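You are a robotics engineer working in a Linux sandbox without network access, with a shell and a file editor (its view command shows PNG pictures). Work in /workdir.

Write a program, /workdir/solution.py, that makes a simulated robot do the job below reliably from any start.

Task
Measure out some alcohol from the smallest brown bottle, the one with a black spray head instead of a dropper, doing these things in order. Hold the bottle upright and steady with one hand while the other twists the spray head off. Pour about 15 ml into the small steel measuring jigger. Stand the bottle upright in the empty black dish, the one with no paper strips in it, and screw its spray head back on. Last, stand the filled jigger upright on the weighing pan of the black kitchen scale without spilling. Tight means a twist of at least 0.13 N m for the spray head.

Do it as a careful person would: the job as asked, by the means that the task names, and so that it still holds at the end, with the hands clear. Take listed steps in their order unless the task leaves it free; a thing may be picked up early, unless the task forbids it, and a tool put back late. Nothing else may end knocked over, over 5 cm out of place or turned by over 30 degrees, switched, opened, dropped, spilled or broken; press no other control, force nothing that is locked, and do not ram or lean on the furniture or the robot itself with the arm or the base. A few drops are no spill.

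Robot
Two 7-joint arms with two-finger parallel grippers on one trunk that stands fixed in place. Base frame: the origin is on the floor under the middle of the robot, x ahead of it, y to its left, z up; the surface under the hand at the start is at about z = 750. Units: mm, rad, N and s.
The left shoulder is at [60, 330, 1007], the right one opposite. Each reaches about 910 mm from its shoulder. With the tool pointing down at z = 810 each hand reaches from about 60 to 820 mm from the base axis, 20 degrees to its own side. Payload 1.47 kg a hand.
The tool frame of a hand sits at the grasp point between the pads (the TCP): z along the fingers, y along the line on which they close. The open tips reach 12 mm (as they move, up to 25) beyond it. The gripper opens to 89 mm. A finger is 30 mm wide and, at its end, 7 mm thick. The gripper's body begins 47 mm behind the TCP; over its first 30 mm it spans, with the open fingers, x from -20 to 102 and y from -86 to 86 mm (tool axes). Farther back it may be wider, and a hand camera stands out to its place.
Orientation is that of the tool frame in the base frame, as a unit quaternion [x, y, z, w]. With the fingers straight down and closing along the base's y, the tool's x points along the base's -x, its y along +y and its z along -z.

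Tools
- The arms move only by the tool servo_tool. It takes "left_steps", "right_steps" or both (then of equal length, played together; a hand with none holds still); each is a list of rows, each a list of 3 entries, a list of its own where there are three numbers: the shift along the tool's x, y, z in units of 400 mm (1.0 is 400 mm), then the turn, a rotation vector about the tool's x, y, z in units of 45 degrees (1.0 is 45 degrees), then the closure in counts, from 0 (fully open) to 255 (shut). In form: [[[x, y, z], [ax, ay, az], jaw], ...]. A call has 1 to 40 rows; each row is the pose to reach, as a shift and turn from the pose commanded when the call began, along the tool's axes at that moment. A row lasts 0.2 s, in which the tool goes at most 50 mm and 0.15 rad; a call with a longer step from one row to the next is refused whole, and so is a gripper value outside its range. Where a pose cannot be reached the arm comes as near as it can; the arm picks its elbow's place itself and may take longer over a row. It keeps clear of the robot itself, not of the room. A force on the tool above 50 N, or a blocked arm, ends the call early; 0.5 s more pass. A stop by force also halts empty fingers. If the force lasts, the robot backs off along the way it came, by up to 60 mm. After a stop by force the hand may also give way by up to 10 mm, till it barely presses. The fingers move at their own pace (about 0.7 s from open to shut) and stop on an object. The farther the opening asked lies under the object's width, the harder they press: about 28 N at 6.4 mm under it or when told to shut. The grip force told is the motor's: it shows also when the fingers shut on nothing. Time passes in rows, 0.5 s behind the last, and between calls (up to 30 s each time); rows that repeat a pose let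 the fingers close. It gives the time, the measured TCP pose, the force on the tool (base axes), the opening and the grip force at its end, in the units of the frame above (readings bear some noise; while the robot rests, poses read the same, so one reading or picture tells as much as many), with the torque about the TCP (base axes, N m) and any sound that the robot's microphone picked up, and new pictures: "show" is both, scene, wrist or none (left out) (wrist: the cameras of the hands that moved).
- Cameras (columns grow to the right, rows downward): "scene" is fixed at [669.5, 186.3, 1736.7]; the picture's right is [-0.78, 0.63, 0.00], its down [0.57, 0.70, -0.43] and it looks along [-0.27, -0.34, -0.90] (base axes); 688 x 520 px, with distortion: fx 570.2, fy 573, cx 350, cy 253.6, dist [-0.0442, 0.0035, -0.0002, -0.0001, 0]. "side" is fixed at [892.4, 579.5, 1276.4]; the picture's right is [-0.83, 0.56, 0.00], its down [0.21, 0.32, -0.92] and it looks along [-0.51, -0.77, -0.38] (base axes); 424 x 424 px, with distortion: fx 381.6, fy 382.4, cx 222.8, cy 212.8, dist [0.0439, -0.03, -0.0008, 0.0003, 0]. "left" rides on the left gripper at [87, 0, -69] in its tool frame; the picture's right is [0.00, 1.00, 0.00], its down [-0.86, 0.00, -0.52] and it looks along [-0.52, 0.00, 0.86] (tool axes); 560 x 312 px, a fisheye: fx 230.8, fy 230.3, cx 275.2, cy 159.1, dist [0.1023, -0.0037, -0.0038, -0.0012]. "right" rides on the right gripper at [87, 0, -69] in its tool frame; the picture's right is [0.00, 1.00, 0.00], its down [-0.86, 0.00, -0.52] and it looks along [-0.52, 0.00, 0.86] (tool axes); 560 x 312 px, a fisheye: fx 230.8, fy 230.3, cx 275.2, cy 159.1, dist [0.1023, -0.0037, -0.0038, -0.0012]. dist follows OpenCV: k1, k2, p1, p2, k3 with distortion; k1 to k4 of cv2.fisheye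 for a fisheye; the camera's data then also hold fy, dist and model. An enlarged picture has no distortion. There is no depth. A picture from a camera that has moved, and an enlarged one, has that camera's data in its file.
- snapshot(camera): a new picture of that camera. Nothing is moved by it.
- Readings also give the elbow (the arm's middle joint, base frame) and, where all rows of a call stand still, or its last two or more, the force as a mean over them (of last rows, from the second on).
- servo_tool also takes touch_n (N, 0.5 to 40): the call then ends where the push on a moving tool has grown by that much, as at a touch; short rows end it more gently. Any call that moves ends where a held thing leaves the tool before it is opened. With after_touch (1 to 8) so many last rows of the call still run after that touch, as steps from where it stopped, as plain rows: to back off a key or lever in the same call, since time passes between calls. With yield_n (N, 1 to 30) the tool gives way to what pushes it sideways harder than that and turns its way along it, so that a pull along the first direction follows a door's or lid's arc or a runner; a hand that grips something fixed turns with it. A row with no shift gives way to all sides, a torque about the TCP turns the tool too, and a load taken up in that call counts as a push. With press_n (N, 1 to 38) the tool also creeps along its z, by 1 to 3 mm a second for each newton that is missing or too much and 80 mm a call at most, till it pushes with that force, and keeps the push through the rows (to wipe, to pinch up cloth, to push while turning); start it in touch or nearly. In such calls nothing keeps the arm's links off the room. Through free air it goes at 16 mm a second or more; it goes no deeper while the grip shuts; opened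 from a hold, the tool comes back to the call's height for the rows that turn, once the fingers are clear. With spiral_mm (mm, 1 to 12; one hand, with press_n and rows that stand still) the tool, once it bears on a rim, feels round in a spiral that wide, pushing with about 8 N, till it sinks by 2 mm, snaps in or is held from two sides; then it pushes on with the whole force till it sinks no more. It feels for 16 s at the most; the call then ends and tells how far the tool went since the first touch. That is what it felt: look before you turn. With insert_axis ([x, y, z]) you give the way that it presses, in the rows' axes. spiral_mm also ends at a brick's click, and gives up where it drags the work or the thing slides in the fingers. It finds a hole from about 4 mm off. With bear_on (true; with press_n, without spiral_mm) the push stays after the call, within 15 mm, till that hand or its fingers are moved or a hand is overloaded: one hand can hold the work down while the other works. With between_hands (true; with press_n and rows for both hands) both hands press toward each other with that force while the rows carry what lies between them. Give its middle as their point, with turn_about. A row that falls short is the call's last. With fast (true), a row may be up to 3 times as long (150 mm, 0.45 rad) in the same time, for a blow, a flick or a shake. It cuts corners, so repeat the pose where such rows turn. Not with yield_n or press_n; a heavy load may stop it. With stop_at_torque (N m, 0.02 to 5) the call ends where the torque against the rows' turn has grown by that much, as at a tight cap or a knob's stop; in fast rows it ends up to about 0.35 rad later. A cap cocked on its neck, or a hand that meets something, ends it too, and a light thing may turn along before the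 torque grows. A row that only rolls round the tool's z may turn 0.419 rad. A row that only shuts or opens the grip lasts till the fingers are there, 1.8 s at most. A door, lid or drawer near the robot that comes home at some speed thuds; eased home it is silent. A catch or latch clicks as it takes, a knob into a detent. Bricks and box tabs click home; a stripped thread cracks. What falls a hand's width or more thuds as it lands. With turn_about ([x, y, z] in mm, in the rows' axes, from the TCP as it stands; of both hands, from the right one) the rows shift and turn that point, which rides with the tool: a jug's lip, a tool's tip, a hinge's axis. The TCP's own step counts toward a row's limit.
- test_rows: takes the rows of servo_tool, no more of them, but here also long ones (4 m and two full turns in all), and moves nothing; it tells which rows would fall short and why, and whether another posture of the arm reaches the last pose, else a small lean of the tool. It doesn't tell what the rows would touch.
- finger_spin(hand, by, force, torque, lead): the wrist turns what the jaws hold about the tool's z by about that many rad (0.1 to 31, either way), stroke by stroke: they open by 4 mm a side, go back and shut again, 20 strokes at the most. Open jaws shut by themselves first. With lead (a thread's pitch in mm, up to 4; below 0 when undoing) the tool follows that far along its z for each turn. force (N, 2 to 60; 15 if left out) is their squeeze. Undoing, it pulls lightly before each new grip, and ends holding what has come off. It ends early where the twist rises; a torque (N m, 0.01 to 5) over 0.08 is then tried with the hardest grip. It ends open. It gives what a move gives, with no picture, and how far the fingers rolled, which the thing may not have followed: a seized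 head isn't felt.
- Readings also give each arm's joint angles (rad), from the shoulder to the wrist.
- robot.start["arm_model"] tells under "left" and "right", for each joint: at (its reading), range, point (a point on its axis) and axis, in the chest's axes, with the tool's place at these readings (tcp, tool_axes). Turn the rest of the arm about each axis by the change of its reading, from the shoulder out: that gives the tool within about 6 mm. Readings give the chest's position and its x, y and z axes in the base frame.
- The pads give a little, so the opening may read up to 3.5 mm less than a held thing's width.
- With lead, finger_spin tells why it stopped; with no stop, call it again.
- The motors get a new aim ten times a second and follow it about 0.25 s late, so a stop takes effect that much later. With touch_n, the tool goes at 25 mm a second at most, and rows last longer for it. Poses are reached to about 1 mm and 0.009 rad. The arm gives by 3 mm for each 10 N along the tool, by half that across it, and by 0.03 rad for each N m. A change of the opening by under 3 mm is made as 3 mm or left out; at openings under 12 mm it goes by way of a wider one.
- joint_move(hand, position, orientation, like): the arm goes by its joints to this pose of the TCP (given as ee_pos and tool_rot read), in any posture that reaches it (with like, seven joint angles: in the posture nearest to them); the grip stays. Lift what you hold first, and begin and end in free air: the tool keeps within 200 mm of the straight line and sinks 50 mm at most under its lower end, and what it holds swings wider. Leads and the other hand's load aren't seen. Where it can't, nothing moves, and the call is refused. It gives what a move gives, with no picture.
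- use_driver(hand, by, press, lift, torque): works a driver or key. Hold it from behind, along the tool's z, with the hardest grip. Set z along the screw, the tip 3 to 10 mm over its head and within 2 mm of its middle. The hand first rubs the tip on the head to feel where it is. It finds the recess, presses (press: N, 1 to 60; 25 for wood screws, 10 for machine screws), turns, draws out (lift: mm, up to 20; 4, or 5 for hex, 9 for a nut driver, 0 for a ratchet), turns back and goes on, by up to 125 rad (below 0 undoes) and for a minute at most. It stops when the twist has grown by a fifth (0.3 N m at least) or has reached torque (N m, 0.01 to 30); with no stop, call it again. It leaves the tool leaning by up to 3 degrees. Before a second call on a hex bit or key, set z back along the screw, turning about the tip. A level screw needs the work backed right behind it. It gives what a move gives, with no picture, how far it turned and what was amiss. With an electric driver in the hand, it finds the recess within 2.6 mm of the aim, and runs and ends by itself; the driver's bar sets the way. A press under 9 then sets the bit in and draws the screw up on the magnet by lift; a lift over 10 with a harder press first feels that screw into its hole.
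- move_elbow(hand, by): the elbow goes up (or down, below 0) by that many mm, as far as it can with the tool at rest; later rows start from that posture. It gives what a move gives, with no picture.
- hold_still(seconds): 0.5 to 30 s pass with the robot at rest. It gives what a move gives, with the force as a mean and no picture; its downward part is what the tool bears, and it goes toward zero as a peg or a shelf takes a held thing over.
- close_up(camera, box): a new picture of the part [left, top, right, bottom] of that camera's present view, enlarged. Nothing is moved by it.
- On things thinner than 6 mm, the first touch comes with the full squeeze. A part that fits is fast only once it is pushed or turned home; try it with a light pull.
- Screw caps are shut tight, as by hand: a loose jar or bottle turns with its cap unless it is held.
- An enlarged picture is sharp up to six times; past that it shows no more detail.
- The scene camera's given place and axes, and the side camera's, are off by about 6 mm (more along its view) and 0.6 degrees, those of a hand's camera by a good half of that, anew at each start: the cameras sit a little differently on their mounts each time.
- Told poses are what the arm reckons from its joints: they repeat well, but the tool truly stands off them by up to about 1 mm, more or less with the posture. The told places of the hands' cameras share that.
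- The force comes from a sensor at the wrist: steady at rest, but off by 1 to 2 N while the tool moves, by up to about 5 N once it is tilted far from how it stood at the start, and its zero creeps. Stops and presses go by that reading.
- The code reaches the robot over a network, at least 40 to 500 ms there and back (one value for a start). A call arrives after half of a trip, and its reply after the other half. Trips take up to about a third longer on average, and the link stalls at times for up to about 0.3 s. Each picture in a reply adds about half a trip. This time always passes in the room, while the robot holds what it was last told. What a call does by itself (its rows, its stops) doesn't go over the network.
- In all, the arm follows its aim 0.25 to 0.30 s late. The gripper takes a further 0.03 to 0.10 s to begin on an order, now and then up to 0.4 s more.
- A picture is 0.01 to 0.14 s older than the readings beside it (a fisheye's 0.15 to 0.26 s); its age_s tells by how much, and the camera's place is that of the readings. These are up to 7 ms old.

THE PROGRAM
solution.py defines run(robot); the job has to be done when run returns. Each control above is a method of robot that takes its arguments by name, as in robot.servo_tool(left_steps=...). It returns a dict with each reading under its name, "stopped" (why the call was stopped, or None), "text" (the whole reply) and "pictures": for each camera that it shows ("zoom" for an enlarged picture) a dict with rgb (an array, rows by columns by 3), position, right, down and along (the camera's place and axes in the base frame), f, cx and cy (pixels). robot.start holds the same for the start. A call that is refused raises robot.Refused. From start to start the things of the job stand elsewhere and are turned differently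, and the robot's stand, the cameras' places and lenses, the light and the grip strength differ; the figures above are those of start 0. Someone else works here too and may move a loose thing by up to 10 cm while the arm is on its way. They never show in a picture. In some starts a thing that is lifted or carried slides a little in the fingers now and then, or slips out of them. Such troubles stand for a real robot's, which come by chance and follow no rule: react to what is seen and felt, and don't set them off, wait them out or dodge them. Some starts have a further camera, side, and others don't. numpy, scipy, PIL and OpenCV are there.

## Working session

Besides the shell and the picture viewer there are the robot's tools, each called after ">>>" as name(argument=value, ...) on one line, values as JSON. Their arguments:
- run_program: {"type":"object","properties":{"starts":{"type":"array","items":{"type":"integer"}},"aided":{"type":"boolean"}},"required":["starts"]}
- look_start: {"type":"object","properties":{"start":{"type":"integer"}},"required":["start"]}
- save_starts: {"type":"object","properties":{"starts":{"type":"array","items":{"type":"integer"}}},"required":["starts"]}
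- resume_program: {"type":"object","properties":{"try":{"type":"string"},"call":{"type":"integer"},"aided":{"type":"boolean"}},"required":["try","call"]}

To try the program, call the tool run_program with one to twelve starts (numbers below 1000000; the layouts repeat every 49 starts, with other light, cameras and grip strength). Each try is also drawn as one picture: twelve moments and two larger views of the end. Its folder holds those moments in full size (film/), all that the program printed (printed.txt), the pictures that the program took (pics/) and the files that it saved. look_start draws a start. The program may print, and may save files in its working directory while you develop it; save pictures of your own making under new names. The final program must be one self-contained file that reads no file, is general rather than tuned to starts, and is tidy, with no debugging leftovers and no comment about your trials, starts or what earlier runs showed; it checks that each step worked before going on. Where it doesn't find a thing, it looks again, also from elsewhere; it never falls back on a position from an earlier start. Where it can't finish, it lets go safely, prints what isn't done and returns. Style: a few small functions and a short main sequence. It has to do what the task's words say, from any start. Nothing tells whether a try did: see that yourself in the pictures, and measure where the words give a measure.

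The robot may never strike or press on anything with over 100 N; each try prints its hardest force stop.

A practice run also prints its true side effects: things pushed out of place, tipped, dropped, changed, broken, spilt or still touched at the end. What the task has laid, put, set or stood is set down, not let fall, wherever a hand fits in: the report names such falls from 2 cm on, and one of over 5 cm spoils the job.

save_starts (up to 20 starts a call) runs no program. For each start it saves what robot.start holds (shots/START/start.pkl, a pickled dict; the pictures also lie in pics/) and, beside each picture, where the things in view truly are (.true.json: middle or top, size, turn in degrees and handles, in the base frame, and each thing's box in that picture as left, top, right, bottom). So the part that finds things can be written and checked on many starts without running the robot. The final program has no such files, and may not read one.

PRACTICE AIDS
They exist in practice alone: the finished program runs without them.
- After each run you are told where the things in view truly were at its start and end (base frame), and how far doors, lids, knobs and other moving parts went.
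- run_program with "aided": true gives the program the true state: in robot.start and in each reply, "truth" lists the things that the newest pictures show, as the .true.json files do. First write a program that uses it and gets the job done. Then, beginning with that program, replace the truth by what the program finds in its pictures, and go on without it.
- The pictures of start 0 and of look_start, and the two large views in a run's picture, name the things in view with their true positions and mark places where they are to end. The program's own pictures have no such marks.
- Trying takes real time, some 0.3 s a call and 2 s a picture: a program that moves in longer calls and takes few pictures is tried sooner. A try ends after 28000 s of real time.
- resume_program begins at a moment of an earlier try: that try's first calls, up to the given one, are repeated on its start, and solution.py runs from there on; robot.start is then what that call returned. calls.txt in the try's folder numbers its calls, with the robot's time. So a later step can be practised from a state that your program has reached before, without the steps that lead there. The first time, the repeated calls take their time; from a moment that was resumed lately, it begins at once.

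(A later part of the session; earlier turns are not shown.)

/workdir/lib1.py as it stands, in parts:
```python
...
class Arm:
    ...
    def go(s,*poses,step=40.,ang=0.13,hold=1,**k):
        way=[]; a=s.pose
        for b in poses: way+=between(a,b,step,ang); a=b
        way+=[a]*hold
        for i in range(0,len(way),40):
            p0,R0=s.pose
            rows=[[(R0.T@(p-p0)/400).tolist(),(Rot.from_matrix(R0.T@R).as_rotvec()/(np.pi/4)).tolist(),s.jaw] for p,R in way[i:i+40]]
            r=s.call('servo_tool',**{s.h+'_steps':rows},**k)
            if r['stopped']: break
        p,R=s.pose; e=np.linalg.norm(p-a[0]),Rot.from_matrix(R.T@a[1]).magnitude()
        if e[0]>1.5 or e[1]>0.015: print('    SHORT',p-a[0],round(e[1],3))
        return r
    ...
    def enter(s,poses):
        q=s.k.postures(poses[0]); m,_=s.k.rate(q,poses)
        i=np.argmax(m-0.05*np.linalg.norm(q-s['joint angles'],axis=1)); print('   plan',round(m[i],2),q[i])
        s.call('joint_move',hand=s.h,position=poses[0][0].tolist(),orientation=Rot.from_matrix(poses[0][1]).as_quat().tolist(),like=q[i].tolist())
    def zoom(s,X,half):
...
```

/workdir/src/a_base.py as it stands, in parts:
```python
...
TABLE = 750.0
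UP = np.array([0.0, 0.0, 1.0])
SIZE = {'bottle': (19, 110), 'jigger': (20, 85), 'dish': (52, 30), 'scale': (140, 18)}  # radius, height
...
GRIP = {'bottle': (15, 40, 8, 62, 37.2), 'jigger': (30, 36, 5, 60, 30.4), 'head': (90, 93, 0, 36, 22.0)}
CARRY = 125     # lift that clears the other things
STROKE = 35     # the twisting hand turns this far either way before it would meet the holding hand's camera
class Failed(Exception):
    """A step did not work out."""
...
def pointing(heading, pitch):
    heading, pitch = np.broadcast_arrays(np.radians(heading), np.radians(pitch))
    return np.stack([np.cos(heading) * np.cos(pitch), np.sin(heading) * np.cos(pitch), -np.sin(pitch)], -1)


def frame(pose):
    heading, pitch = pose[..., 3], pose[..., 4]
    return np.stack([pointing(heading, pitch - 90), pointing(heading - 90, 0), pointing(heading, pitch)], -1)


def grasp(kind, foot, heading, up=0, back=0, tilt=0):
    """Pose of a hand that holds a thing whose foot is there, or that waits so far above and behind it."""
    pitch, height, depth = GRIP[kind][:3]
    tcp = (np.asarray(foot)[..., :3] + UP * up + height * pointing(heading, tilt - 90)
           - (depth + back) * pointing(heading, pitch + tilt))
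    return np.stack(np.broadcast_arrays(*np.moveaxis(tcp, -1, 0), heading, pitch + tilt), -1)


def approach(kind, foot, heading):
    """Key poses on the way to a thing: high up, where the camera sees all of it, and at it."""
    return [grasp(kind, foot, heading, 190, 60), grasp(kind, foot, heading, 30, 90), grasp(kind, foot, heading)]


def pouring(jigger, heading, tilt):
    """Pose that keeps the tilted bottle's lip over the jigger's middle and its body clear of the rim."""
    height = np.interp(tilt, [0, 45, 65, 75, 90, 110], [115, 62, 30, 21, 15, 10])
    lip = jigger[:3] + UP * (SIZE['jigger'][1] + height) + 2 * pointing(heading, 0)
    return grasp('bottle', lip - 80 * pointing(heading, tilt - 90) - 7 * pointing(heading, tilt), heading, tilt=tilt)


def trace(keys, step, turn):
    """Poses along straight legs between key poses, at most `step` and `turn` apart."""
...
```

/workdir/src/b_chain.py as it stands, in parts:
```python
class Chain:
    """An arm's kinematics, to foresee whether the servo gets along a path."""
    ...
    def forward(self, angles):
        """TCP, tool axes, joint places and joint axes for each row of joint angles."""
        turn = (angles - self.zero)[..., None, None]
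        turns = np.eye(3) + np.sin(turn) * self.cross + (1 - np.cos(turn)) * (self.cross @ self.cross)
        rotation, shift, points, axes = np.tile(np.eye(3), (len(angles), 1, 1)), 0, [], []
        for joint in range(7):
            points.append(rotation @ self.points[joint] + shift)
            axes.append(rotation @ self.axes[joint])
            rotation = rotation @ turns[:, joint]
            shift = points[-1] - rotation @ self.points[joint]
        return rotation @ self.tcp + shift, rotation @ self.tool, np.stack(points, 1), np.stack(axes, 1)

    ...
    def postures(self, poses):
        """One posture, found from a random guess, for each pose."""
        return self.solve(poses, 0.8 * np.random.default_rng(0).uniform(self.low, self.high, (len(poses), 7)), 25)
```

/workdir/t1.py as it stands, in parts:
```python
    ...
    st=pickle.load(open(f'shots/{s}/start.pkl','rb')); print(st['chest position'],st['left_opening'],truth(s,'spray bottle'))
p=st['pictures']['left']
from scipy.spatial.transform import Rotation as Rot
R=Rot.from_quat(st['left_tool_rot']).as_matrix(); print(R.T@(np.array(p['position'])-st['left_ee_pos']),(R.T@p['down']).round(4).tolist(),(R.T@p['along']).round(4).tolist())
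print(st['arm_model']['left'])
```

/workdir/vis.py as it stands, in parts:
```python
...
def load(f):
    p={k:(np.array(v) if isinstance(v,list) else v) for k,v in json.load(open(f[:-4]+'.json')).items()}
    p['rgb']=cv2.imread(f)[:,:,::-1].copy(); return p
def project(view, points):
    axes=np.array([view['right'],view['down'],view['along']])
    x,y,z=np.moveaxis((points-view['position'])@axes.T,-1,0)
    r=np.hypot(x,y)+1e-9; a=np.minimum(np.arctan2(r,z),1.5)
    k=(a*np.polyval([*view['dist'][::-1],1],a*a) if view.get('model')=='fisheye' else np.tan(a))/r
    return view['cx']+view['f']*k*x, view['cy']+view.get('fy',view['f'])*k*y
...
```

View /workdir/v/a.png

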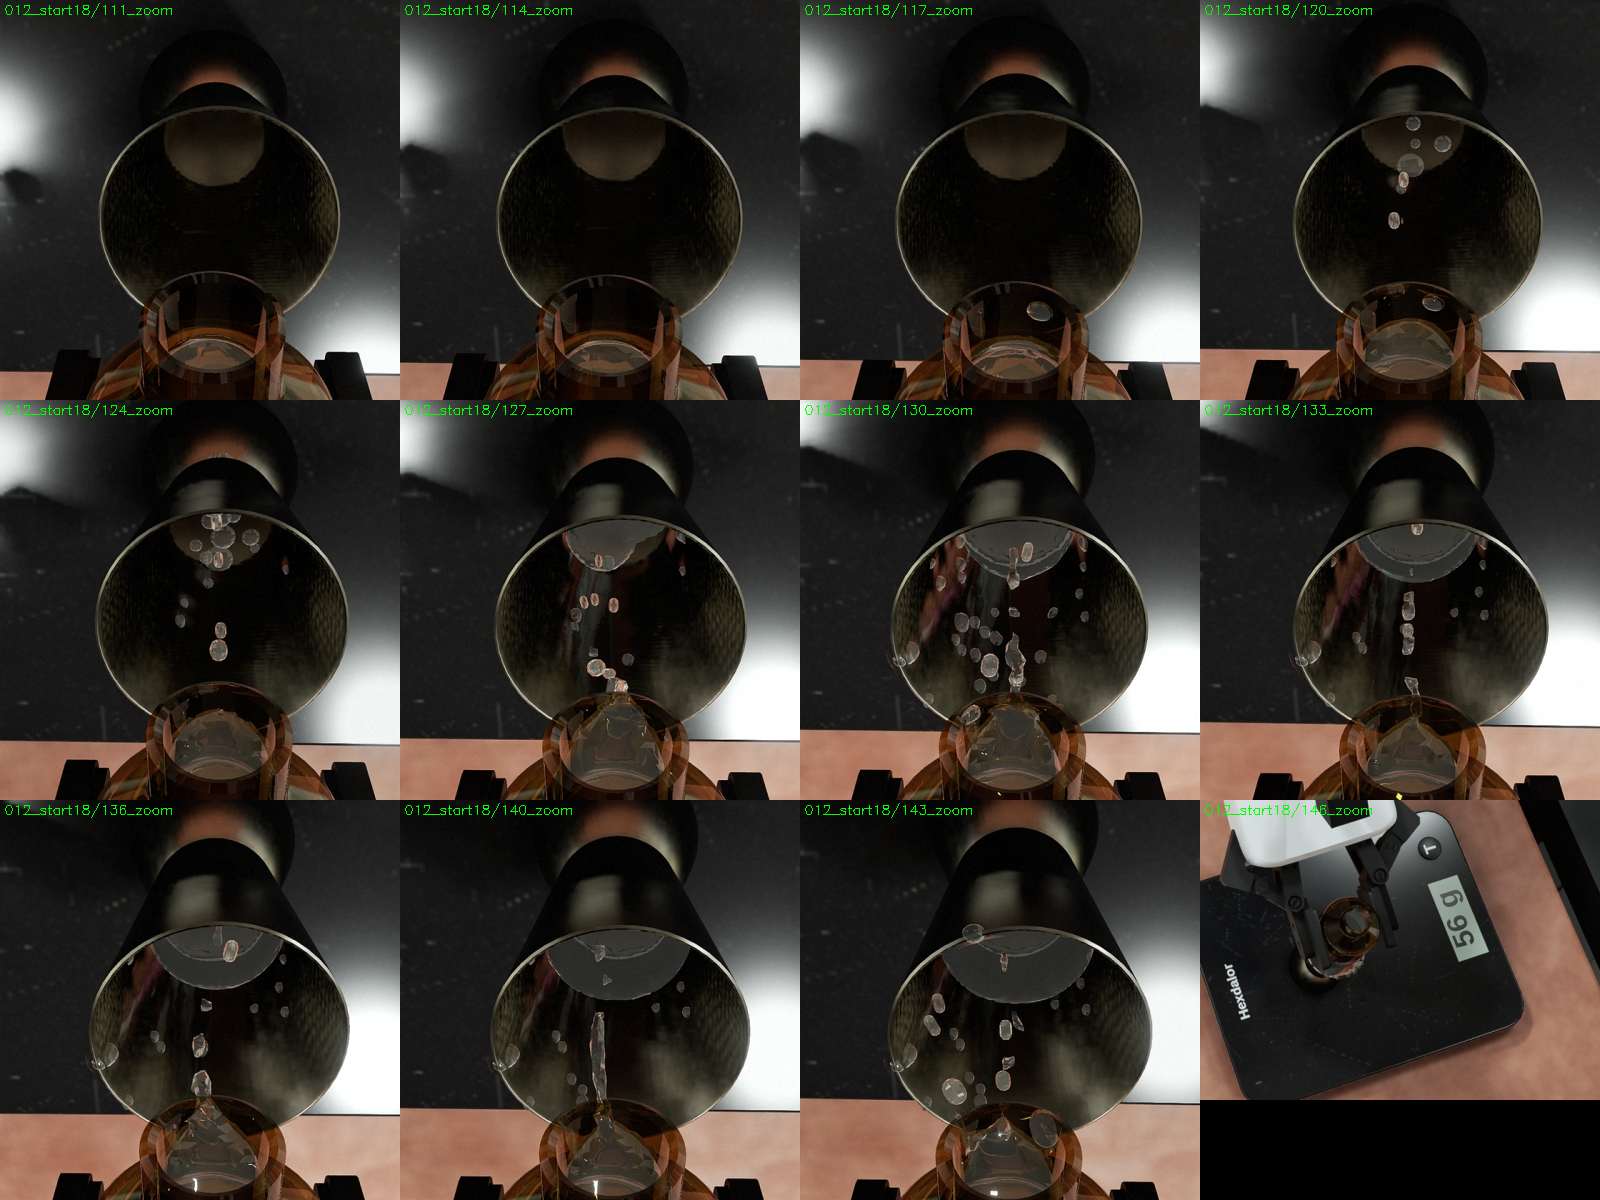

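```bash
cd /workdir && cat > src/c_vision.py <<'EOF'
# ---------------------------------------------------------------- seeing

class View:
    """A picture together with the camera that took it."""

    def __init__(self, picture, shift=0):
        self.picture, self.rgb = picture, picture['rgb'].astype(np.float32)
        self.eye = np.array(picture['position']) + shift
        self.axes = np.array([picture['right'], picture['down'], picture['along']])

    def project(self, points):
        lens = self.picture
        x, y, z = np.moveaxis((points - self.eye) @ self.axes.T, -1, 0)
        off = np.hypot(x, y) + 1e-9
        angle = np.minimum(np.arctan2(off, z), 1.5)
        fisheye = lens.get('model') == 'fisheye'
        scale = (angle * np.polyval([*lens['dist'][::-1], 1], angle ** 2) if fisheye else np.tan(angle)) / off
        return lens['cy'] + lens.get('fy', lens['f']) * scale * y, lens['cx'] + lens['f'] * scale * x

    def sample(self, image, points):
        """The image's values where the points appear; NaN outside the picture."""
        return ndimage.map_coordinates(image, self.project(points), order=1, cval=np.nan)

    def contrast(self, points, normals, gap):
        """From -1 to 1: how much lighter it is `gap` mm along each normal than against it."""
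        rays = points - self.eye
        far = np.linalg.norm(rays, axis=-1, keepdims=True)
        seen = (normals ** 2).sum(-1, keepdims=True) - ((normals * rays).sum(-1, keepdims=True) / far) ** 2
        across = gap * normals / np.sqrt(np.maximum(seen, 0.1))
        blur = max(0.5, 0.4 * gap * self.picture['f'] / np.median(far))
        tone = np.log(cv2.GaussianBlur(self.rgb.mean(2), (0, 0), blur) + 20)
        return np.tanh((self.sample(tone, points + across) - self.sample(tone, points - across)) / 0.6)


def round_outline(walls, rims):
    """Outline of a round thing, as points and outward normals for given places and a given eye.

    Walls are (z, r, z, r, samples); rims are (z, r, from, to, samples), in degrees from the side facing the eye.
    """
    z, r, slope = np.vstack([np.linspace((z0, r0, (r1 - r0) / (z1 - z0)), (z1, r1, (r1 - r0) / (z1 - z0)), 2 * n + 1)[1::2]
                             for z0, r0, z1, r1, n in walls] + [np.zeros((0, 3))]).T
    rim_z, rim_r, rim_angle = np.vstack([np.linspace((h, size, a0), (h, size, a1), n) for h, size, a0, a1, n in rims]).T

    def outline(places, eye):
        x, y, height = (eye - places[:, :3]).T[..., None]
        graze = np.degrees(np.arccos(np.clip((r + slope * (height - z)) / np.hypot(x, y), -1, 1)))
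        out = pointing(np.degrees(np.arctan2(y, x)) + np.hstack([graze, -graze, rim_angle + 0 * x]), 0)
        points = places[:, None, :3] + out * np.r_[r, r, rim_r][:, None] + UP * np.r_[z, z, rim_z][:, None]
        return points, out - UP * np.r_[slope, slope, 0 * rim_z][:, None]
    return outline


def scale_outline(places, eye):
    side, along = np.repeat([0, 90, 180, 270], 5), np.tile(np.linspace(-0.8, 0.8, 5), 4)[:, None]
    out, reach = pointing(places[:, 3:] + side, 0), np.where(side % 180, 85, 110)[:, None]
    points = places[:, None, :3] + out * reach + np.cross(UP, out) * along * (195 - reach)
    points[..., 2] += np.where(((eye - points) * out).sum(-1) > 0, 4, 18)
    return points, out


def finger_outline(tool):
    """Outline of the wide open fingertips of a hand with these axes."""
    edges = [((-14.3, 44.7, -24), (-14.3, 44.7, 6), (0, -1, 0)), ((-10, 44.3, 9.8), (12, 44.3, 9.8), (0, -1, 0)),
             ((15.7, 47, 9.3), (15.7, 50.5, 9.3), (0, 0, 1)), ((15.7, 51.2, -6), (15.7, 51.2, 8), (0, 1, 0))]
    finger = np.vstack([np.linspace((start, out), (end, out), 5) for start, end, out in edges])
    points, normals = (np.vstack([finger, finger * [1, -1, 1]]) @ tool.T).transpose(1, 0, 2)
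    return lambda places, eye: (places[:, None, :3] + points, normals)


OUTLINE = {
    'bottle': round_outline([(2, 18.5, 56, 18.5, 5), (68, 11, 82, 11, 2), (94, 6.7, 110, 6.7, 2)],
                            [(1, 18, -50, 50, 3), (110, 6.7, 150, 210, 2)]),
    'jigger': round_outline([(0, 19.7, 32, 12.5, 3), (32, 12.5, 85, 19.7, 5)],
                            [(0, 19.7, -50, 50, 3), (85, 19.7, 110, 250, 5)]),
    'dish': round_outline([(5, 49, 30, 51.5, 1)], [(30, 51.5, 90, 270, 9), (2, 48, -50, 50, 5)]),
    'scale': scale_outline}
COARSE = {'bottle': 4, 'jigger': 4, 'dish': 6, 'scale': 12}     # search step that can't miss the thing


def grid(middle, reach, step):
    spans = [np.arange(-(size // step), size // step + 1) * step for size in reach]
    return middle + np.stack(np.meshgrid(*spans, indexing='ij'), -1)


def match(outline, views, places, gap):
    """How well a dark thing with this outline, standing at each place, explains the pictures (1 at best)."""
    marks = [view.contrast(*outline(places, view.eye), gap) for view in views]
    return np.nansum(marks, (0, 2)) / np.maximum(np.isfinite(marks).sum((0, 2)), marks[0].shape[1])


def fit(outline, views, place, reach, steps):
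    """Search round a place on ever finer grids; gives the best match and its place."""
    for step in steps:
        places = grid(place, reach, step).reshape(-1, len(place))
        scores = match(outline, views, places, max(0.8 * step, 0.5))
        place, reach = places[scores.argmax()], np.sign(reach) * 2 * step
    return scores.max(), place


EOF
cat > src/d_arm.py <<'EOF'
# ---------------------------------------------------------------- one arm

class Arm:
    def __init__(self, robot, side):
        self.robot, self.side, self.state, self.jaw = robot, side, robot.start, 0
        self.sign, self.chain = (1 if side == 'left' else -1), Chain(robot.start, side)
        self.first = View(robot.start['pictures'][side])
        self.mount = (self.first.eye - self.read('ee_pos')) @ self.tool(), self.first.axes @ self.tool()
        self.trust, self.mount_error = 0, np.zeros(3)
        self.calibrate(self.first.picture)

    def read(self, name):
        return np.array(self.state[f'{self.side}_{name}'])

    def tool(self):
        return Rotation.from_quat(self.read('tool_rot')).as_matrix()

    def pose(self, heading=0):
        """The present pose, its heading told as near as may be to the given one."""
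        tool = self.tool()
        turned, pitch = np.degrees([np.arctan2(tool[0, 1], -tool[1, 1]), np.arctan2(-tool[2, 2], tool[2, 0])])
        return np.array([*self.read('ee_pos'), heading + (turned - heading + 180) % 360 - 180, pitch])

    def bearing(self, place):
        x, y = place[:2] - self.chain.points[0, :2]
        return np.degrees(np.arctan2(y, x))

    def call(self, name, **arguments):
        self.state = getattr(self.robot, name)(**arguments)
        return self.state['stopped']

    def move(self, *keys, step=40, turn=8, **feel):
        """Servo through the poses. With a `feel` option, tells whether that stopped the move."""
        way = trace([self.pose(keys[0][3]), *keys], step, turn) + [np.asarray(keys[-1])]
        for part in np.array_split(way, 1 + len(way) // 30):
            tcp, tool = self.read('ee_pos'), self.tool()
            turns = Rotation.from_matrix(tool.T @ frame(part)).as_rotvec(degrees=True) / 45
            rows = [[a, b, self.jaw] for a, b in zip(((part[:, :3] - tcp) @ tool / 400).tolist(), turns.tolist())]
            if self.call('servo_tool', **{f'{self.side}_steps': rows}, **feel):
                break
        if feel:
            return bool(self.state['stopped'])
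        if np.abs(self.pose(way[-1][3]) - way[-1]).max() > 6:
            raise Failed(f'the {self.side} hand could not go where it should')

    def shift(self, offset, **options):
        return self.move(self.pose() + [*offset, 0, 0], **options)

    def grip(self, opening):
        self.jaw = float(np.clip(255 * (1 - opening / 88.8), 0, 255))
        self.call('servo_tool', **{f'{self.side}_steps': [[[0, 0, 0], [0, 0, 0], self.jaw]] * 2})

    def holds(self, kind):
        return abs(self.read('opening') - GRIP[kind][4]) < 3

    def plan(self, keys, obstacles=(), extra=0, free=True):
        """Cost, number and first posture of the best path; keys is a list of key poses, one row for each path.

        Unless `free`, the arm has to servo there from its present posture.
        """
        keys, now = np.array(keys), self.read('joint angles')
        if free:
            angles = self.chain.postures(keys[0])
        else:
            angles, keys = np.tile(now, (keys.shape[1], 1)), [np.array([self.pose(k[3]) for k in keys[0]]), *keys]
        costs = self.chain.cost(keys, angles, obstacles) + extra + 0.05 * np.linalg.norm(angles - now, axis=1)
        return costs.min(), costs.argmin(), angles[costs.argmin()]

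    def enter(self, pose, angles):
        quaternion = Rotation.from_matrix(frame(pose)).as_quat()
        self.call('joint_move', hand=self.side, position=pose[:3].tolist(), orientation=quaternion.tolist(),
                  like=angles.tolist())
        if np.abs(self.pose(pose[3]) - pose).max() > 6:
            raise Failed(f'the {self.side} arm could not take up its posture')

    def travel(self, *keys):
        """Go to the first pose, in a posture from which the servo gets on through the others."""
        cost, _, angles = self.plan(np.repeat(np.array(keys, float)[:, None], 150, 1))
        if np.isinf(cost):
            raise Failed(f'out of the {self.side} arm\'s reach')
        self.enter(np.array(keys[0], float), angles)

    def park(self):
        home = np.array([400, 520 * self.sign, 1100, -40 * self.sign, 65])
        if np.abs(self.pose() - home).max() > 6:
            self.travel(home)

    def calibrate(self, picture):
        """Find how the camera truly sits on the hand from where it sees the open fingertips."""
        tcp = self.read('ee_pos')
        score, seen = fit(finger_outline(self.tool()), [View(picture)], tcp, [12, 12, 12], [1.5, 0.6, 0.2])
        if score > self.trust:
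            self.trust, self.mount_error = score, (tcp - seen) @ self.tool()

    def look(self):
        picture = self.robot.snapshot(camera=self.side)['pictures'][self.side]
        if self.trust < 0.7 and self.jaw == 0:
            self.calibrate(picture)
        return View(picture, self.tool() @ self.mount_error)

    def zoom(self, point, radius):
        """Enlarged view of a ball round a point."""
        local = (point - self.read('ee_pos')) @ self.tool() - self.mount_error - self.mount[0]
        middle = np.array(self.first.project(self.first.eye + self.mount[1] @ local @ self.first.axes))
        half = int(np.clip(self.first.picture['f'] * radius / np.linalg.norm(local), 40, 150))
        row, column = np.clip(middle, half, np.array(self.first.rgb.shape[:2]) - half).astype(int).tolist()
        reply = self.robot.close_up(camera=self.side, box=[column - half, row - half, column + half, row + half])
        return View(reply['pictures']['zoom'], self.tool() @ self.mount_error)


EOF
cat > src/e_scene.py <<'EOF'
# ---------------------------------------------------------------- the table and what stands on it

class Scene:
    CELL = 10
    CELLS = grid(np.array([600, 0, TABLE]), [400, 600, 0], CELL)[:, :, 0]

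    def __init__(self, robot):
        self.arms = [Arm(robot, 'left'), Arm(robot, 'right')]
        self.places, self.bare = {}, None

    def other(self, arm):
        return self.arms[arm is self.arms[0]]

    def survey(self):
        views = []
        for arm in self.arms:
            near, far = np.array([[450, 190 * arm.sign, 1100, 0, 75], [540, 190 * arm.sign, 1030, 0, 35]])
            arm.travel(near, far)
            views.append(arm.look())
            arm.move(far)
            views.append(arm.look())
        self.bare = np.any([self.bare_in(view) for view in views], 0)
        for kind in SIZE:
            self.places[kind] = self.search(kind, views)

    def bare_in(self, view):
        """Which cells show the table's own colour, taken to be the commonest one."""
        colour = np.log(np.dstack([view.sample(plane, self.CELLS) for plane in cv2.split(view.rgb)]) + 10)
        hue, light = colour - colour.mean(2, keepdims=True), colour.mean(2)
        lit = light > np.nanmedian(light) - 0.6
        return lit & (np.linalg.norm(hue - np.median(hue[lit], 0), axis=2) < 0.17)

    def search(self, kind, views):
        step, turns = COARSE[kind], 90 * (kind == 'scale')
        places = grid(np.array([600, 0, TABLE, 0]), [400, 550, 0, turns], step)
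        scores = np.array([match(OUTLINE[kind], views, row.reshape(-1, 4), 0.8 * step).reshape(row.shape[:-1])
                           for row in places])
        peaks = scores == ndimage.maximum_filter(scores, 60 // step + 3)
        found = [fit(OUTLINE[kind], views, place, [step, step, 0, min(turns, step)], [step / 2])
                 for place in places[peaks][np.argsort(-scores[peaks])[:6]]]
        if kind == 'jigger':
            found = [(score, place) for score, place in found if distance(place, self.places['bottle']) > 30]
        if kind == 'dish':
            found = [(score - 5 * strips(views, place), place) for score, place in found]
        note('search', kind, sorted(found, key=lambda pair: -pair[0])[:3])
        return max(found, key=lambda pair: pair[0])[1]

    def sight(self, arm, kind):
        """Look for a thing where it was last seen and round about; tells how far it has moved, None if it's gone."""
        last, step, turns = self.places[kind], COARSE[kind], 45 * (kind == 'scale')
        rough, place = fit(OUTLINE[kind], [arm.look()], last, [130, 130, 0, turns], [step])
        radius, height = SIZE[kind]
        view = arm.zoom(place[:3] + UP * height / 2, radius + 45)
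        score, place = fit(OUTLINE[kind], [view], place, [2 * step, 2 * step, 0, turns / 3], [step / 2, step / 8])
        note('sight', kind, rough, score, place)
        self.places[kind] = place
        return distance(place, last)

    def obstacles(self, *but):
        """Upright cylinders (x, y, radius, top) for the known things."""
        found = []
        for kind, place in self.places.items():
            radius, height = SIZE[kind]
            if kind == 'scale':
                ahead, aside = pointing(place[3] + np.array([0, 90]), 0)[:, :2]
                found += [(*place[:2] + a * ahead + b * aside, 48, TABLE + height) for a in (-72, 0, 72) for b in (-47, 47)]
            elif kind not in but:
                found.append((*place[:2], radius, place[2] + height))
        return found

    def clutter(self, place, headings):
        """The share of the table that is not bare under a hand that comes in along each heading."""
        back, aside = grid(np.array([-130, 0]), [120, 60], 20).reshape(-1, 2).T[..., None, None]
        under = place[:3] + back * pointing(headings, 0) + aside * pointing(headings + 90, 0)
        cells = np.moveaxis(under - self.CELLS[0, 0], -1, 0)[:2] / self.CELL
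        return 1 - ndimage.map_coordinates(self.bare.astype(float), cells, order=0).mean(0)

    def free_spot(self):
        """A roomy bare place in easy reach of both hands."""
        room = self.CELL * ndimage.distance_transform_edt(ndimage.binary_closing(self.bare))
        for x, y, radius, _ in self.obstacles():
            room = np.minimum(room, np.linalg.norm(self.CELLS[..., :2] - [x, y], axis=2) - radius - 25)
        merit = np.minimum(room, 85) - 0.15 * np.linalg.norm(self.CELLS[..., :2] - [500, -50], axis=2)
        return np.r_[self.CELLS.reshape(-1, 3)[merit.argmax()], 0]


def distance(place, other):
    return np.linalg.norm(place[:2] - other[:2])


def strips(views, dish):
    """The share of a dish's inside that is white in every view; a highlight shows in only some."""
    inside = grid(np.zeros(3), [42, 42, 0], 3).reshape(-1, 3)
    inside = dish[:3] + inside[np.linalg.norm(inside, axis=1) < 42] + 20 * UP
    greys = [view.sample(view.rgb.min(2), inside) for view in views]
    return min([np.mean(grey > 130) for grey in greys if np.isfinite(grey).all()], default=1)


EOF
cat > src/f_job.py <<'EOF'
# ---------------------------------------------------------------- the steps of the job

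def headings(arm, place, spread, seed):
    """Trial headings about the line from the shoulder to a place, and a small cost for leaving that line."""
    off = np.random.default_rng(seed).uniform(-spread, spread, 2000)
    return arm.bearing(place) + off, (off / 150) ** 2


def put_path(scene, arm, kind, place):
    """Trial paths that set a held thing down, and their costs."""
    heading, cost = headings(arm, place, 90, 1)
    return [grasp(kind, place, heading, CARRY), *approach(kind, place, heading)[::-1]], cost + scene.clutter(place, heading) / 2


def take(scene, kind, arms, onward, ignore=()):
    """Grasp a thing with the arm and heading that best suit the paths which onward(arm, headings) gives."""
    for _ in range(4):
        place, plans = scene.places[kind], []
        for arm in arms:
            heading, cost = headings(arm, place, 60, 2)
            keys, more = onward(arm, heading)
            keys = [*approach(kind, place, heading), grasp(kind, place, heading, CARRY), *keys]
            cost, best, angles = arm.plan(keys, scene.obstacles(kind, *ignore), cost + more + scene.clutter(place, heading))
            plans.append((cost, arm, heading[best], angles))
        note('take', kind, [(c, a.side, h) for c, a, h, _ in plans])
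        cost, arm, heading, angles = min(plans, key=lambda plan: plan[0])
        if np.isinf(cost):
            break
        high, near, _ = approach(kind, place, heading)
        scene.other(arm).park()
        arm.enter(high, angles)
        arm.move(near)
        moved = scene.sight(arm, kind)
        if moved < 20:
            arm.grip(GRIP[kind][3])
            arm.move(grasp(kind, scene.places[kind], heading, 20, 60), grasp(kind, scene.places[kind], heading), step=20)
            arm.grip(0)
            if arm.holds(kind):
                return arm
            arm.grip(90)
            arm.move(near)
        arm.move(high)
    raise Failed(f'could not take the {kind}')


def set_down(scene, arm, kind, place, ignore=(), into=None):
    """Bring the held thing over a place and lower it till it stands."""
    keys, extra = put_path(scene, arm, kind, place)
    cost, best, _ = arm.plan([key[:200] for key in keys], scene.obstacles(kind, *ignore), extra[:200], free=False)
    heading = keys[0][best, 3]
    note('put', kind, place, cost, heading)
    if np.isinf(cost):
        raise Failed(f'no way to set the {kind} down')
    arm.move(grasp(kind, place, heading, CARRY), step=25, turn=5)
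    if into:
        arm.move(grasp(kind, place, heading, 100, 30), step=25)
        note('into', into, arm.look() and 0)
    arm.move(grasp(kind, place, heading, 60), step=20)
    if into:
        note('into', into, arm.look() and 0)
    arm.move(grasp(kind, place, heading, 12), step=15)
    if not arm.move(grasp(kind, place, heading, -8), step=2, touch_n=3):
        raise Failed(f'the {kind} did not come to stand')
    scene.places[kind] = place


def let_go(scene, arm, kind):
    high, near, _ = approach(kind, scene.places[kind], arm.pose()[3])
    arm.grip(GRIP[kind][3])
    arm.move(near, step=20)
    arm.grip(90)
    scene.sight(arm, kind)
    arm.move(high)


def carry(scene, kind, place, into=None):
    arm = take(scene, kind, scene.arms, lambda arm, _: put_path(scene, arm, kind, place))
    arm.shift(UP * CARRY, step=15)
    set_down(scene, arm, kind, place, into=into)
    let_go(scene, arm, kind)


def twist_path(place, heading):
    return [grasp('head', place, heading + turn, up) for turn, up in ((0, 150), (STROKE, 0), (-STROKE, 0), (0, 150))]


def take_to_pour(scene):
    """Grasp the bottle with a hand that can pour it and bring it to the dish, while the other reaches its head."""
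    jigger, dish, bottle = (scene.places[kind] for kind in ('jigger', 'dish', 'bottle'))

    def twists(arm, place):
        return np.isfinite(arm.plan(twist_path(place, headings(arm, place, 180, 3)[0][:200]))[0])

    def onward(arm, heading):
        keys, cost = put_path(scene, arm, 'bottle', dish + [0, 0, 5, 0])
        return [*(pouring(jigger, heading, tilt) for tilt in (0, 45, 75, 105, 75, 45, 0)), *keys], cost
    holders = [scene.other(arm) for arm in scene.arms if twists(arm, bottle) and twists(arm, dish)]
    return take(scene, 'bottle', holders, onward, ['dish', 'jigger'])


def unscrew(scene, holder):
    twister, heading, place = scene.other(holder), holder.pose()[3], scene.places['bottle']
    holder.zoom(place[:3] + UP * 80, 45)
    twister.travel(*twist_path(place, heading))
    twister.move(grasp('head', place, heading, 55))
    view = twister.zoom(place[:3] + UP * 80, 45)
    note('twister sees', 'bottle', *fit(OUTLINE['bottle'], [view], place, [8, 8, 0, 0], [2, 0.5]))
    twister.grip(GRIP['head'][3])
    twister.move(grasp('head', place, heading - STROKE, 30), grasp('head', place, heading - STROKE), step=15)
    for stroke in range(12):
        twister.grip(0)
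        if not twister.holds('head'):
            raise Failed('missed the spray head')
        twister.move(grasp('head', place, heading + STROKE, 0.7 * (stroke + 1)))
        if stroke >= 4 and not twister.shift(UP * 12, step=1.5, touch_n=3):
            break
        twister.grip(32)
        twister.move(grasp('head', place, heading - STROKE, 0.7 * (stroke + 1)))
    else:
        raise Failed('the spray head does not come off')
    twister.move(grasp('head', place, heading, 30), step=10)
    twister.move(grasp('head', place, heading, 90), step=10)
    holder.zoom(place[:3] + UP * 90, 35)
    twister.zoom(place[:3] + UP * 90, 35)
    twister.move(grasp('head', place, heading, 150))
    twister.park()


def pour(scene, holder):
    jigger, heading = scene.places['jigger'], holder.pose()[3]
    holder.shift(UP * CARRY, step=15)
    holder.move(pouring(jigger, heading, 0) + [0, 0, 10, 0, 0], step=25)
    holder.zoom(jigger[:3] + UP * 190, 40)
    holder.move(pouring(jigger, heading, 50) + [0, 0, 25, 0, 0], turn=5)
    scene.sight(holder, 'jigger')
    jigger = scene.places['jigger']
    for tilt in np.arange(56, 112, 1.5):
        holder.move(pouring(jigger, heading, tilt), step=15, turn=2)
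        volume = measure(holder.zoom(jigger[:3] + UP * 75, 36), jigger)
        note('pour', tilt, volume)
        if volume > 14:
            break
    holder.move(*(pouring(jigger, heading, back) for back in (tilt - 8, 60, 45)))
    note('poured', measure(holder.zoom(jigger[:3] + UP * 75, 36), jigger))
    holder.move(pouring(jigger, heading, 0))


def screw_on(scene, holder):
    twister, heading, place = scene.other(holder), holder.pose()[3], scene.places['bottle']
    twister.travel(*twist_path(place, heading))
    twister.move(grasp('head', place, heading, 90))
    holder.zoom(place[:3] + UP * 90, 35)
    twister.zoom(place[:3] + UP * 90, 35)
    if twister.move(grasp('head', place, heading, 25), step=3, touch_n=3):
        raise Failed('the tube does not go in')
    twister.move(grasp('head', place, heading + STROKE, 18))
    twister.move(grasp('head', place, heading + STROKE, -2), step=1.5, touch_n=3)
    for stroke in range(10):
        twister.grip(32)
        twister.move(grasp('head', place, heading + STROKE, 2))
        twister.grip(0)
        if twister.move(grasp('head', place, heading - STROKE, 1.3), stop_at_torque=0.3):
            break
    twister.grip(45)
    holder.zoom(place[:3] + UP * 80, 45)
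    twister.shift(UP * 150)
    twister.grip(90)
    twister.park()


def run(robot):
    scene = Scene(robot)
    scene.survey()
    carry(scene, 'jigger', scene.free_spot())
    carry(scene, 'bottle', scene.free_spot())
    holder = take_to_pour(scene)
    unscrew(scene, holder)
    pour(scene, holder)
    set_down(scene, holder, 'bottle', scene.places['dish'] + [0, 0, 5, 0], ['dish'], 'dish')
    screw_on(scene, holder)
    let_go(scene, holder, 'bottle')
    carry(scene, 'jigger', scene.places['scale'] + [15, 0, 18, 0], 'scale')
    for arm in scene.arms:
        arm.park()
EOF
cat > t4.py <<'EOF'
exec(open('src/a_base.py').read()+open('src/c_vision.py').read())
from vis import load
import glob
np.set_printoptions(precision=2,suppress=True,linewidth=170)
RIM=round_outline([],[(85,19.5,-130,130,24)])
def ring(places,eye):
    p,n=RIM(places,eye)
    return np.hstack([p+.6*n,p-.6*n]),np.hstack([-n,n])
for f in sorted(glob.glob('runs/012_start18/pics/*zoom.png'))[0:23]:
    v=View(load(f)); sc,pl=fit(ring,[v],np.array([398,181,768.]),[10,10,8],[1.,.3])
    zs=np.arange(28,82,.5); S=[]
    for z in zs:
        r=12.0+(z-32)*(19.2-12)/53
        p,n=round_outline([],[(z,r,125,235,23)])(pl[None],v.eye)
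        S.append(np.mean(-v.contrast(p,n,.5)))
    S=np.array(S); pk=(S==ndimage.maximum_filter(S,7))&(S>.1)
    print(f[-12:-9],round(sc,2),pl,[(float(z),round(float(s),2)) for z,s in zip(zs[pk],S[pk])])
EOF
python t4.py
```

```text
102 0.0 [386.2 169.2 758.2] []
111 0.81 [400.7 177.  759.7] [(30.0, 0.87)]
112 0.8 [401.  177.  759.7] [(30.0, 0.88), (34.0, 0.1)]
114 0.75 [400.7 176.7 759.7] [(30.0, 0.86)]
115 0.77 [401.  176.7 759.8] [(30.0, 0.9)]
117 0.72 [400.7 176.7 760.1] [(30.0, 0.87)]
118 0.72 [401.  176.4 759.8] [(30.0, 0.88)]
120 0.68 [400.7 176.7 760.7] [(30.0, 0.67), (38.5, 0.18), (53.5, 0.1)]
121 0.66 [400.7 176.7 760.8] [(30.0, 0.74), (45.5, 0.12)]
124 0.61 [401.  176.3 760.3] [(30.5, 0.78), (39.0, 0.13), (57.5, 0.12)]
125 0.61 [401.  176.3 760.6] [(30.0, 0.73), (39.0, 0.14), (50.0, 0.13)]
127 0.55 [401.3 176.  760.9] [(30.0, 0.44), (33.0, 0.32), (41.0, 0.12), (48.5, 0.17), (54.5, 0.11)]
128 0.56 [401.  176.  760.6] [(30.0, 0.47), (34.0, 0.2), (39.5, 0.11), (47.5, 0.14), (54.0, 0.19), (66.0, 0.15)]
130 0.5 [401.  176.3 761.3] [(33.0, 0.45), (37.5, 0.6), (54.0, 0.14), (66.5, 0.12)]
131 0.51 [401. 176. 761.] [(33.0, 0.39), (37.5, 0.81), (48.5, 0.13), (54.0, 0.19), (66.0, 0.12)]
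133 0.49 [401.  176.  761.4] [(33.5, 0.44), (40.0, 0.9)]
134 0.5 [401.  176.  761.3] [(33.5, 0.47), (41.5, 0.87), (50.0, 0.11)]
136 0.47 [401.4 175.7 762.1] [(35.0, 0.45), (44.5, 0.92), (54.5, 0.18)]
137 0.48 [401.4 175.4 761.2] [(35.5, 0.43), (45.0, 0.95), (54.5, 0.18)]
140 0.49 [401.  175.7 761.8] [(35.0, 0.3), (49.0, 0.89), (54.0, 0.14)]
141 0.49 [401.  175.6 761.6] [(36.0, 0.48), (49.5, 0.83), (54.0, 0.14)]
143 0.45 [401.  175.7 762.4] [(36.0, 0.28), (51.0, 0.9), (77.5, 0.11)]
144 0.42 [401.3 175.3 762. ] [(37.5, 0.36), (50.5, 0.79), (55.0, 0.18)]
```

```bash
cd /workdir && cat >> src/c_vision.py <<'EOF'
def cup_radius(height):
    return 11.7 + (height - 30) * 7.5 / 55


def measure(view, jigger):
    """Millilitres in the jigger: its rim tells where it is, the far edge of the grey surface how full."""
    _, place = fit(round_outline([], [(85, 19.0, -130, 130, 24)]), [view], jigger[:3], [6, 6, 6], [1, 0.3])
    levels = np.arange(30, 75, 0.5)
    edges = [round_outline([], [(z, cup_radius(z), 125, 235, 23)])(place[None], view.eye) for z in levels]
    marks = -view.contrast(*np.concatenate(edges, 1), 0.5).mean(1)
    level = levels[marks.argmax()]
    note('level', _, place, level, marks.max())
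    floor, top = cup_radius(30), cup_radius(level)
    return np.pi / 3 * (level - 30) * (floor ** 2 + floor * top + top ** 2) / 1000


EOF
cat > src/z_dev.py <<'EOF'


# ---------------------------------------------------------------- development only
np.set_printoptions(precision=1, suppress=True, linewidth=200)
LOG = open('log.txt', 'w', buffering=1)
TRUE = {}
SHORT = {'spray bottle': 'bottle', 'jigger': 'jigger', 'empty dish': 'dish', 'kitchen scale': 'scale', 'spray head': 'head'}


def tidy(x):
    if isinstance(x, (list, tuple)):
        return '(' + ' '.join(tidy(y) for y in x) + ')'
    return f'{x:.2f}' if isinstance(x, (float, np.floating)) else str(x)


def note(*words):
    kind = next((w for w in words if isinstance(w, str) and w in TRUE), None)
    print('#', *map(tidy, words), *(['| true', TRUE[kind]] if kind else []), file=LOG)


class Spy:
    def __init__(self, robot):
        self.robot, self.start, self.Refused, self.count = robot, robot.start, robot.Refused, 0
        self.truth(robot.start)

    def truth(self, reply):
        out = ''
        for t in reply.get('truth', []):
            if t['name'] in SHORT:
                now = [int(v) for v in (*t['centre'][:2], t['foot_top_z'][0], t.get('tilt', 0), t.get('yaw', 0))]
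                if TRUE.get(SHORT[t['name']]) != now:
                    out += f" {SHORT[t['name']]}{now}"
                TRUE[SHORT[t['name']]] = now
        return out

    def __getattr__(self, name):
        def call(**k):
            r = getattr(self.robot, name)(**k)
            self.count += 1
            side = k.get('hand') or k.get('camera') or ('left' if 'left_steps' in k else 'right')
            if name in ('snapshot', 'close_up'):
                print(self.count, r.get('t'), side[0], name[:5], self.truth(r), file=LOG)
            else:
                g = lambda key: np.array(r[f'{side}_{key}'])
                R = Rotation.from_quat(g('tool_rot')).as_matrix()
                angles = np.degrees([np.arctan2(R[0, 1], -R[1, 1]), np.arctan2(-R[2, 2], R[2, 0])])
                odd = [key[:60] for key in r if key not in self.start and 'mean' not in key and 'allow' not in key and 'stopped in' not in key and key != 'truth']
                print(self.count, r['t'], side[0], name[:5], np.r_[g('ee_pos'), angles], 'F', g('ft_force'), 'Tz', g('wrist_torque')[2], 'w', g('opening'),
                      'q', g('joint angles'), (r['stopped'] or '')[:70], *odd, self.truth(r), file=LOG)
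            return r
        return call


job = run


def run(robot):
    try:
        job(Spy(robot))
    except Failed as error:
        print('FAILED', error)
        note('FAILED', str(error))
EOF
cat > build.sh <<'EOF'
cd /workdir; cat src/[a-z]_*.py > solution.py
EOF
sh build.sh; cat > t5.py <<'EOF'
exec(open('solution.py').read())
from vis import load
import glob,pickle,sys
class R: pass
out=[]
for d in sys.argv[1:]:
    s=int(d.split('start')[1]); r=R(); r.start=pickle.load(open(f'shots/{s}/start.pkl','rb')); sc=Scene(r)
    views=[]
    for f in [f for f in sorted(glob.glob(d+'/pics/*t.png')) if '/000' not in f][:4]:
        p=load(f); a=sc.arms['right' in f]; v=View(p); views.append(View(p,v.axes.T@a.mount[1]@a.mount_error))
    sc.bare=np.any([sc.bare_in(v) for v in views],0)
    for k in SIZE: sc.places[k]=sc.search(k,views)
    J=sc.free_spot(); sc.places['jigger']=J; B=sc.free_spot(); print(J,B,[(a.trust,a.mount_error) for a in sc.arms])
    out.append(cv2.resize(sc.bare[::-1,::-1].astype(np.uint8)*255,None,fx=4,fy=4,interpolation=0))
cv2.imwrite('v/a.png',np.hstack(out))
EOF
python t5.py runs/015_start*; cat log.txt
```

```text
[560. -80. 750.   0.] [ 580. -210.  750.    0.] [(np.float64(0.8364450454711914), array([-1.1, -1.3,  0.1])), (np.float64(0.8785083770751954), array([-2.99,  6.9 , -1.21]))]
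[500. -80. 750.   0.] [620. -30. 750.   0.] [(np.float64(0.9395350456237793), array([-1.3,  0.9, -0.9])), (np.float64(0.8809189796447754), array([ 6.9, -4.9, -2.4]))]
[500. -50. 750.   0.] [ 380. -100.  750.    0.] [(np.float64(0.9254861831665039), array([-1.11,  2.6 , -4.  ])), (np.float64(0.9325773239135742), array([-5.1 ,  2.09,  1.31]))]
# search bottle ((0.59 [ 728. -194.  750.    0.]) (0.29 [ 984. -470.  750.    0.]) (0.27 [ 456. -148.  750.    0.]))
# search jigger ((0.53 [ 770. -116.  750.    0.]) (0.29 [818. 248. 750.   0.]) (0.27 [836. 206. 750.   0.]))
# search dish ((0.76 [ 423. -165.  750.    0.]) (0.32 [837. 237. 750.   0.]) (0.27 [ 708. -459.  750.    0.]))
# search scale ((0.74 [372.  78. 750.   0.]) (0.41 [396.  54. 750.  90.]) (0.41 [396.  54. 750. -90.]))
# search bottle ((0.66 [ 778. -142.  750.    0.]) (0.26 [ 976. -438.  750.    0.]) (0.25 [ 972. -332.  750.    0.]))
# search jigger ((0.41 [774. 100. 750.   0.]) (0.32 [882. 254. 750.   0.]) (0.26 [868. 300. 750.   0.]))
# search dish ((0.61 [ 468. -339.  750.    0.]) (0.31 [894. 288. 750.   0.]) (0.30 [978. 291. 750.   0.]))
# search scale ((0.73 [420. 132. 750.   0.]) (0.49 [444. 108. 750.  90.]) (0.49 [444. 108. 750. -90.]))
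# search bottle ((0.68 [726. -42. 750.   0.]) (0.25 [ 980. -314.  750.    0.]) (0.24 [808. 378. 750.   0.]))
# search jigger ((0.38 [932. 232. 750.   0.]) (0.28 [ 990. -318.  750.    0.]) (0.26 [464. 198. 750.   0.]))
# search dish ((0.67 [276.  39. 750.   0.]) (0.31 [834. 387. 750.   0.]) (0.31 [ 702. -306.  750.    0.]))
# search scale ((0.82 [372. 228. 750.   0.]) (0.42 [918. 348. 750. -54.]) (0.41 [390. 204. 750. -90.]))
```

View /workdir/v/a.png

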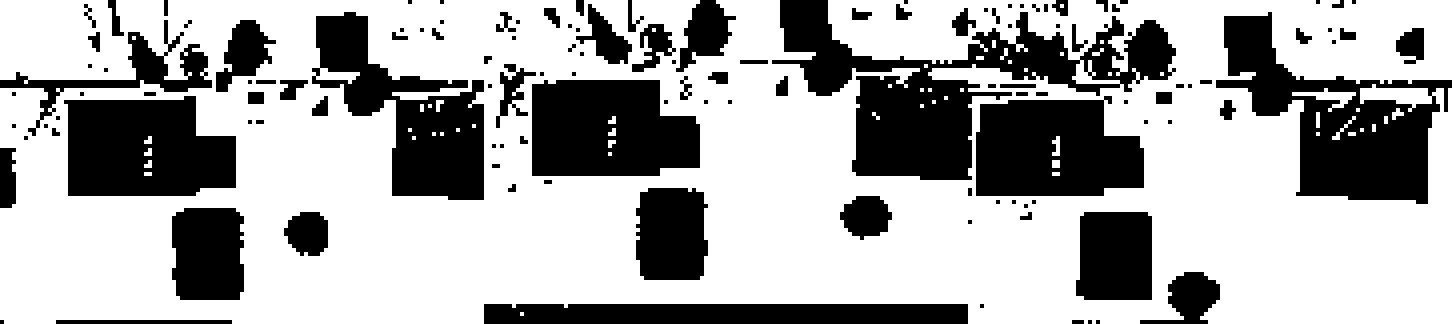

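>>> run_program(starts=[0], aided=true)

```text
start 0: the program ran to its end; ended at 74 s after 35 calls; force stops 0; side effects: none; picture: runs/016_start0/film.png
truly, at the start (base frame, mm): spray bottle middle [725.0, -194.0, 790.0], turned -50.0 degrees; jigger middle [768.0, -117.0, 793.0], turned 130.0 degrees; empty dish middle [425.0, -166.0, 765.0], turned -12.0 degrees; kitchen scale pan top [388.0, 80.0, 768.0], turned -90.0 degrees; kitchen scale middle [370.0, 80.0, 759.0], turned -90.0 degrees; kitchen scale tare button middle [284.0, 25.0, 769.0], slid to -0.0 (shut 0.0, open 2.0); spray button middle [725.0, -194.0, 854.0], slid to -0.0 (shut 0.0, open 4.0)
truly, at the end (base frame, mm): spray bottle middle [731.0, -204.0, 790.0], turned -46.0 degrees; jigger middle [562.0, -70.0, 793.0], turned 152.0 degrees; empty dish middle [425.0, -166.0, 765.0], turned -12.0 degrees; kitchen scale pan top [388.0, 80.0, 768.0], turned -90.0 degrees; spray button middle [731.0, -203.0, 855.0], slid to -0.0 (shut 0.0, open 4.0); spray head middle [731.0, -204.0, 802.0], turned -46.0 degrees; dish with the black cherry strip middle [768.0, -311.0, 765.0], turned -90.0 degrees; scent strip middle [733.0, -349.0, 783.0], turned -120.0 degrees; scent strip middle [762.0, -353.0, 779.0], turned -100.0 degrees; scent strip middle [775.0, -355.0, 780.0], turned -97.0 degrees; scent strip middle [789.0, -327.0, 755.0], turned -112.0 degrees; paper straw middle [695.0, -34.0, 754.0], turned -92.0 degrees; wipe sachet middle [759.0, -33.0, 751.0], turned 172.0 degrees; paper towel middle [894.0, -251.0, 750.0], its own corners [[965.0, -186.0, 750.0], [817.0, -194.0, 750.0], [824.0, -316.0, 750.0], [971.0, -308.0, 750.0]], 100% lying open; scent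 strip middle [871.0, -59.0, 781.0], turned -121.0 degrees; scent strip middle [853.0, -33.0, 770.0], turned -157.0 degrees
truly, parts that move: kitchen scale tare button slides from 0 (shut) to 2 (open) mm: -0 at the start, -0 to -0 on the way, -0 at the end; spray button slides from 0 (shut) to 4 (open) mm: -0 at the start, -0 to -0 on the way, -0 at the end
FAILED the right hand could not go where it should
```

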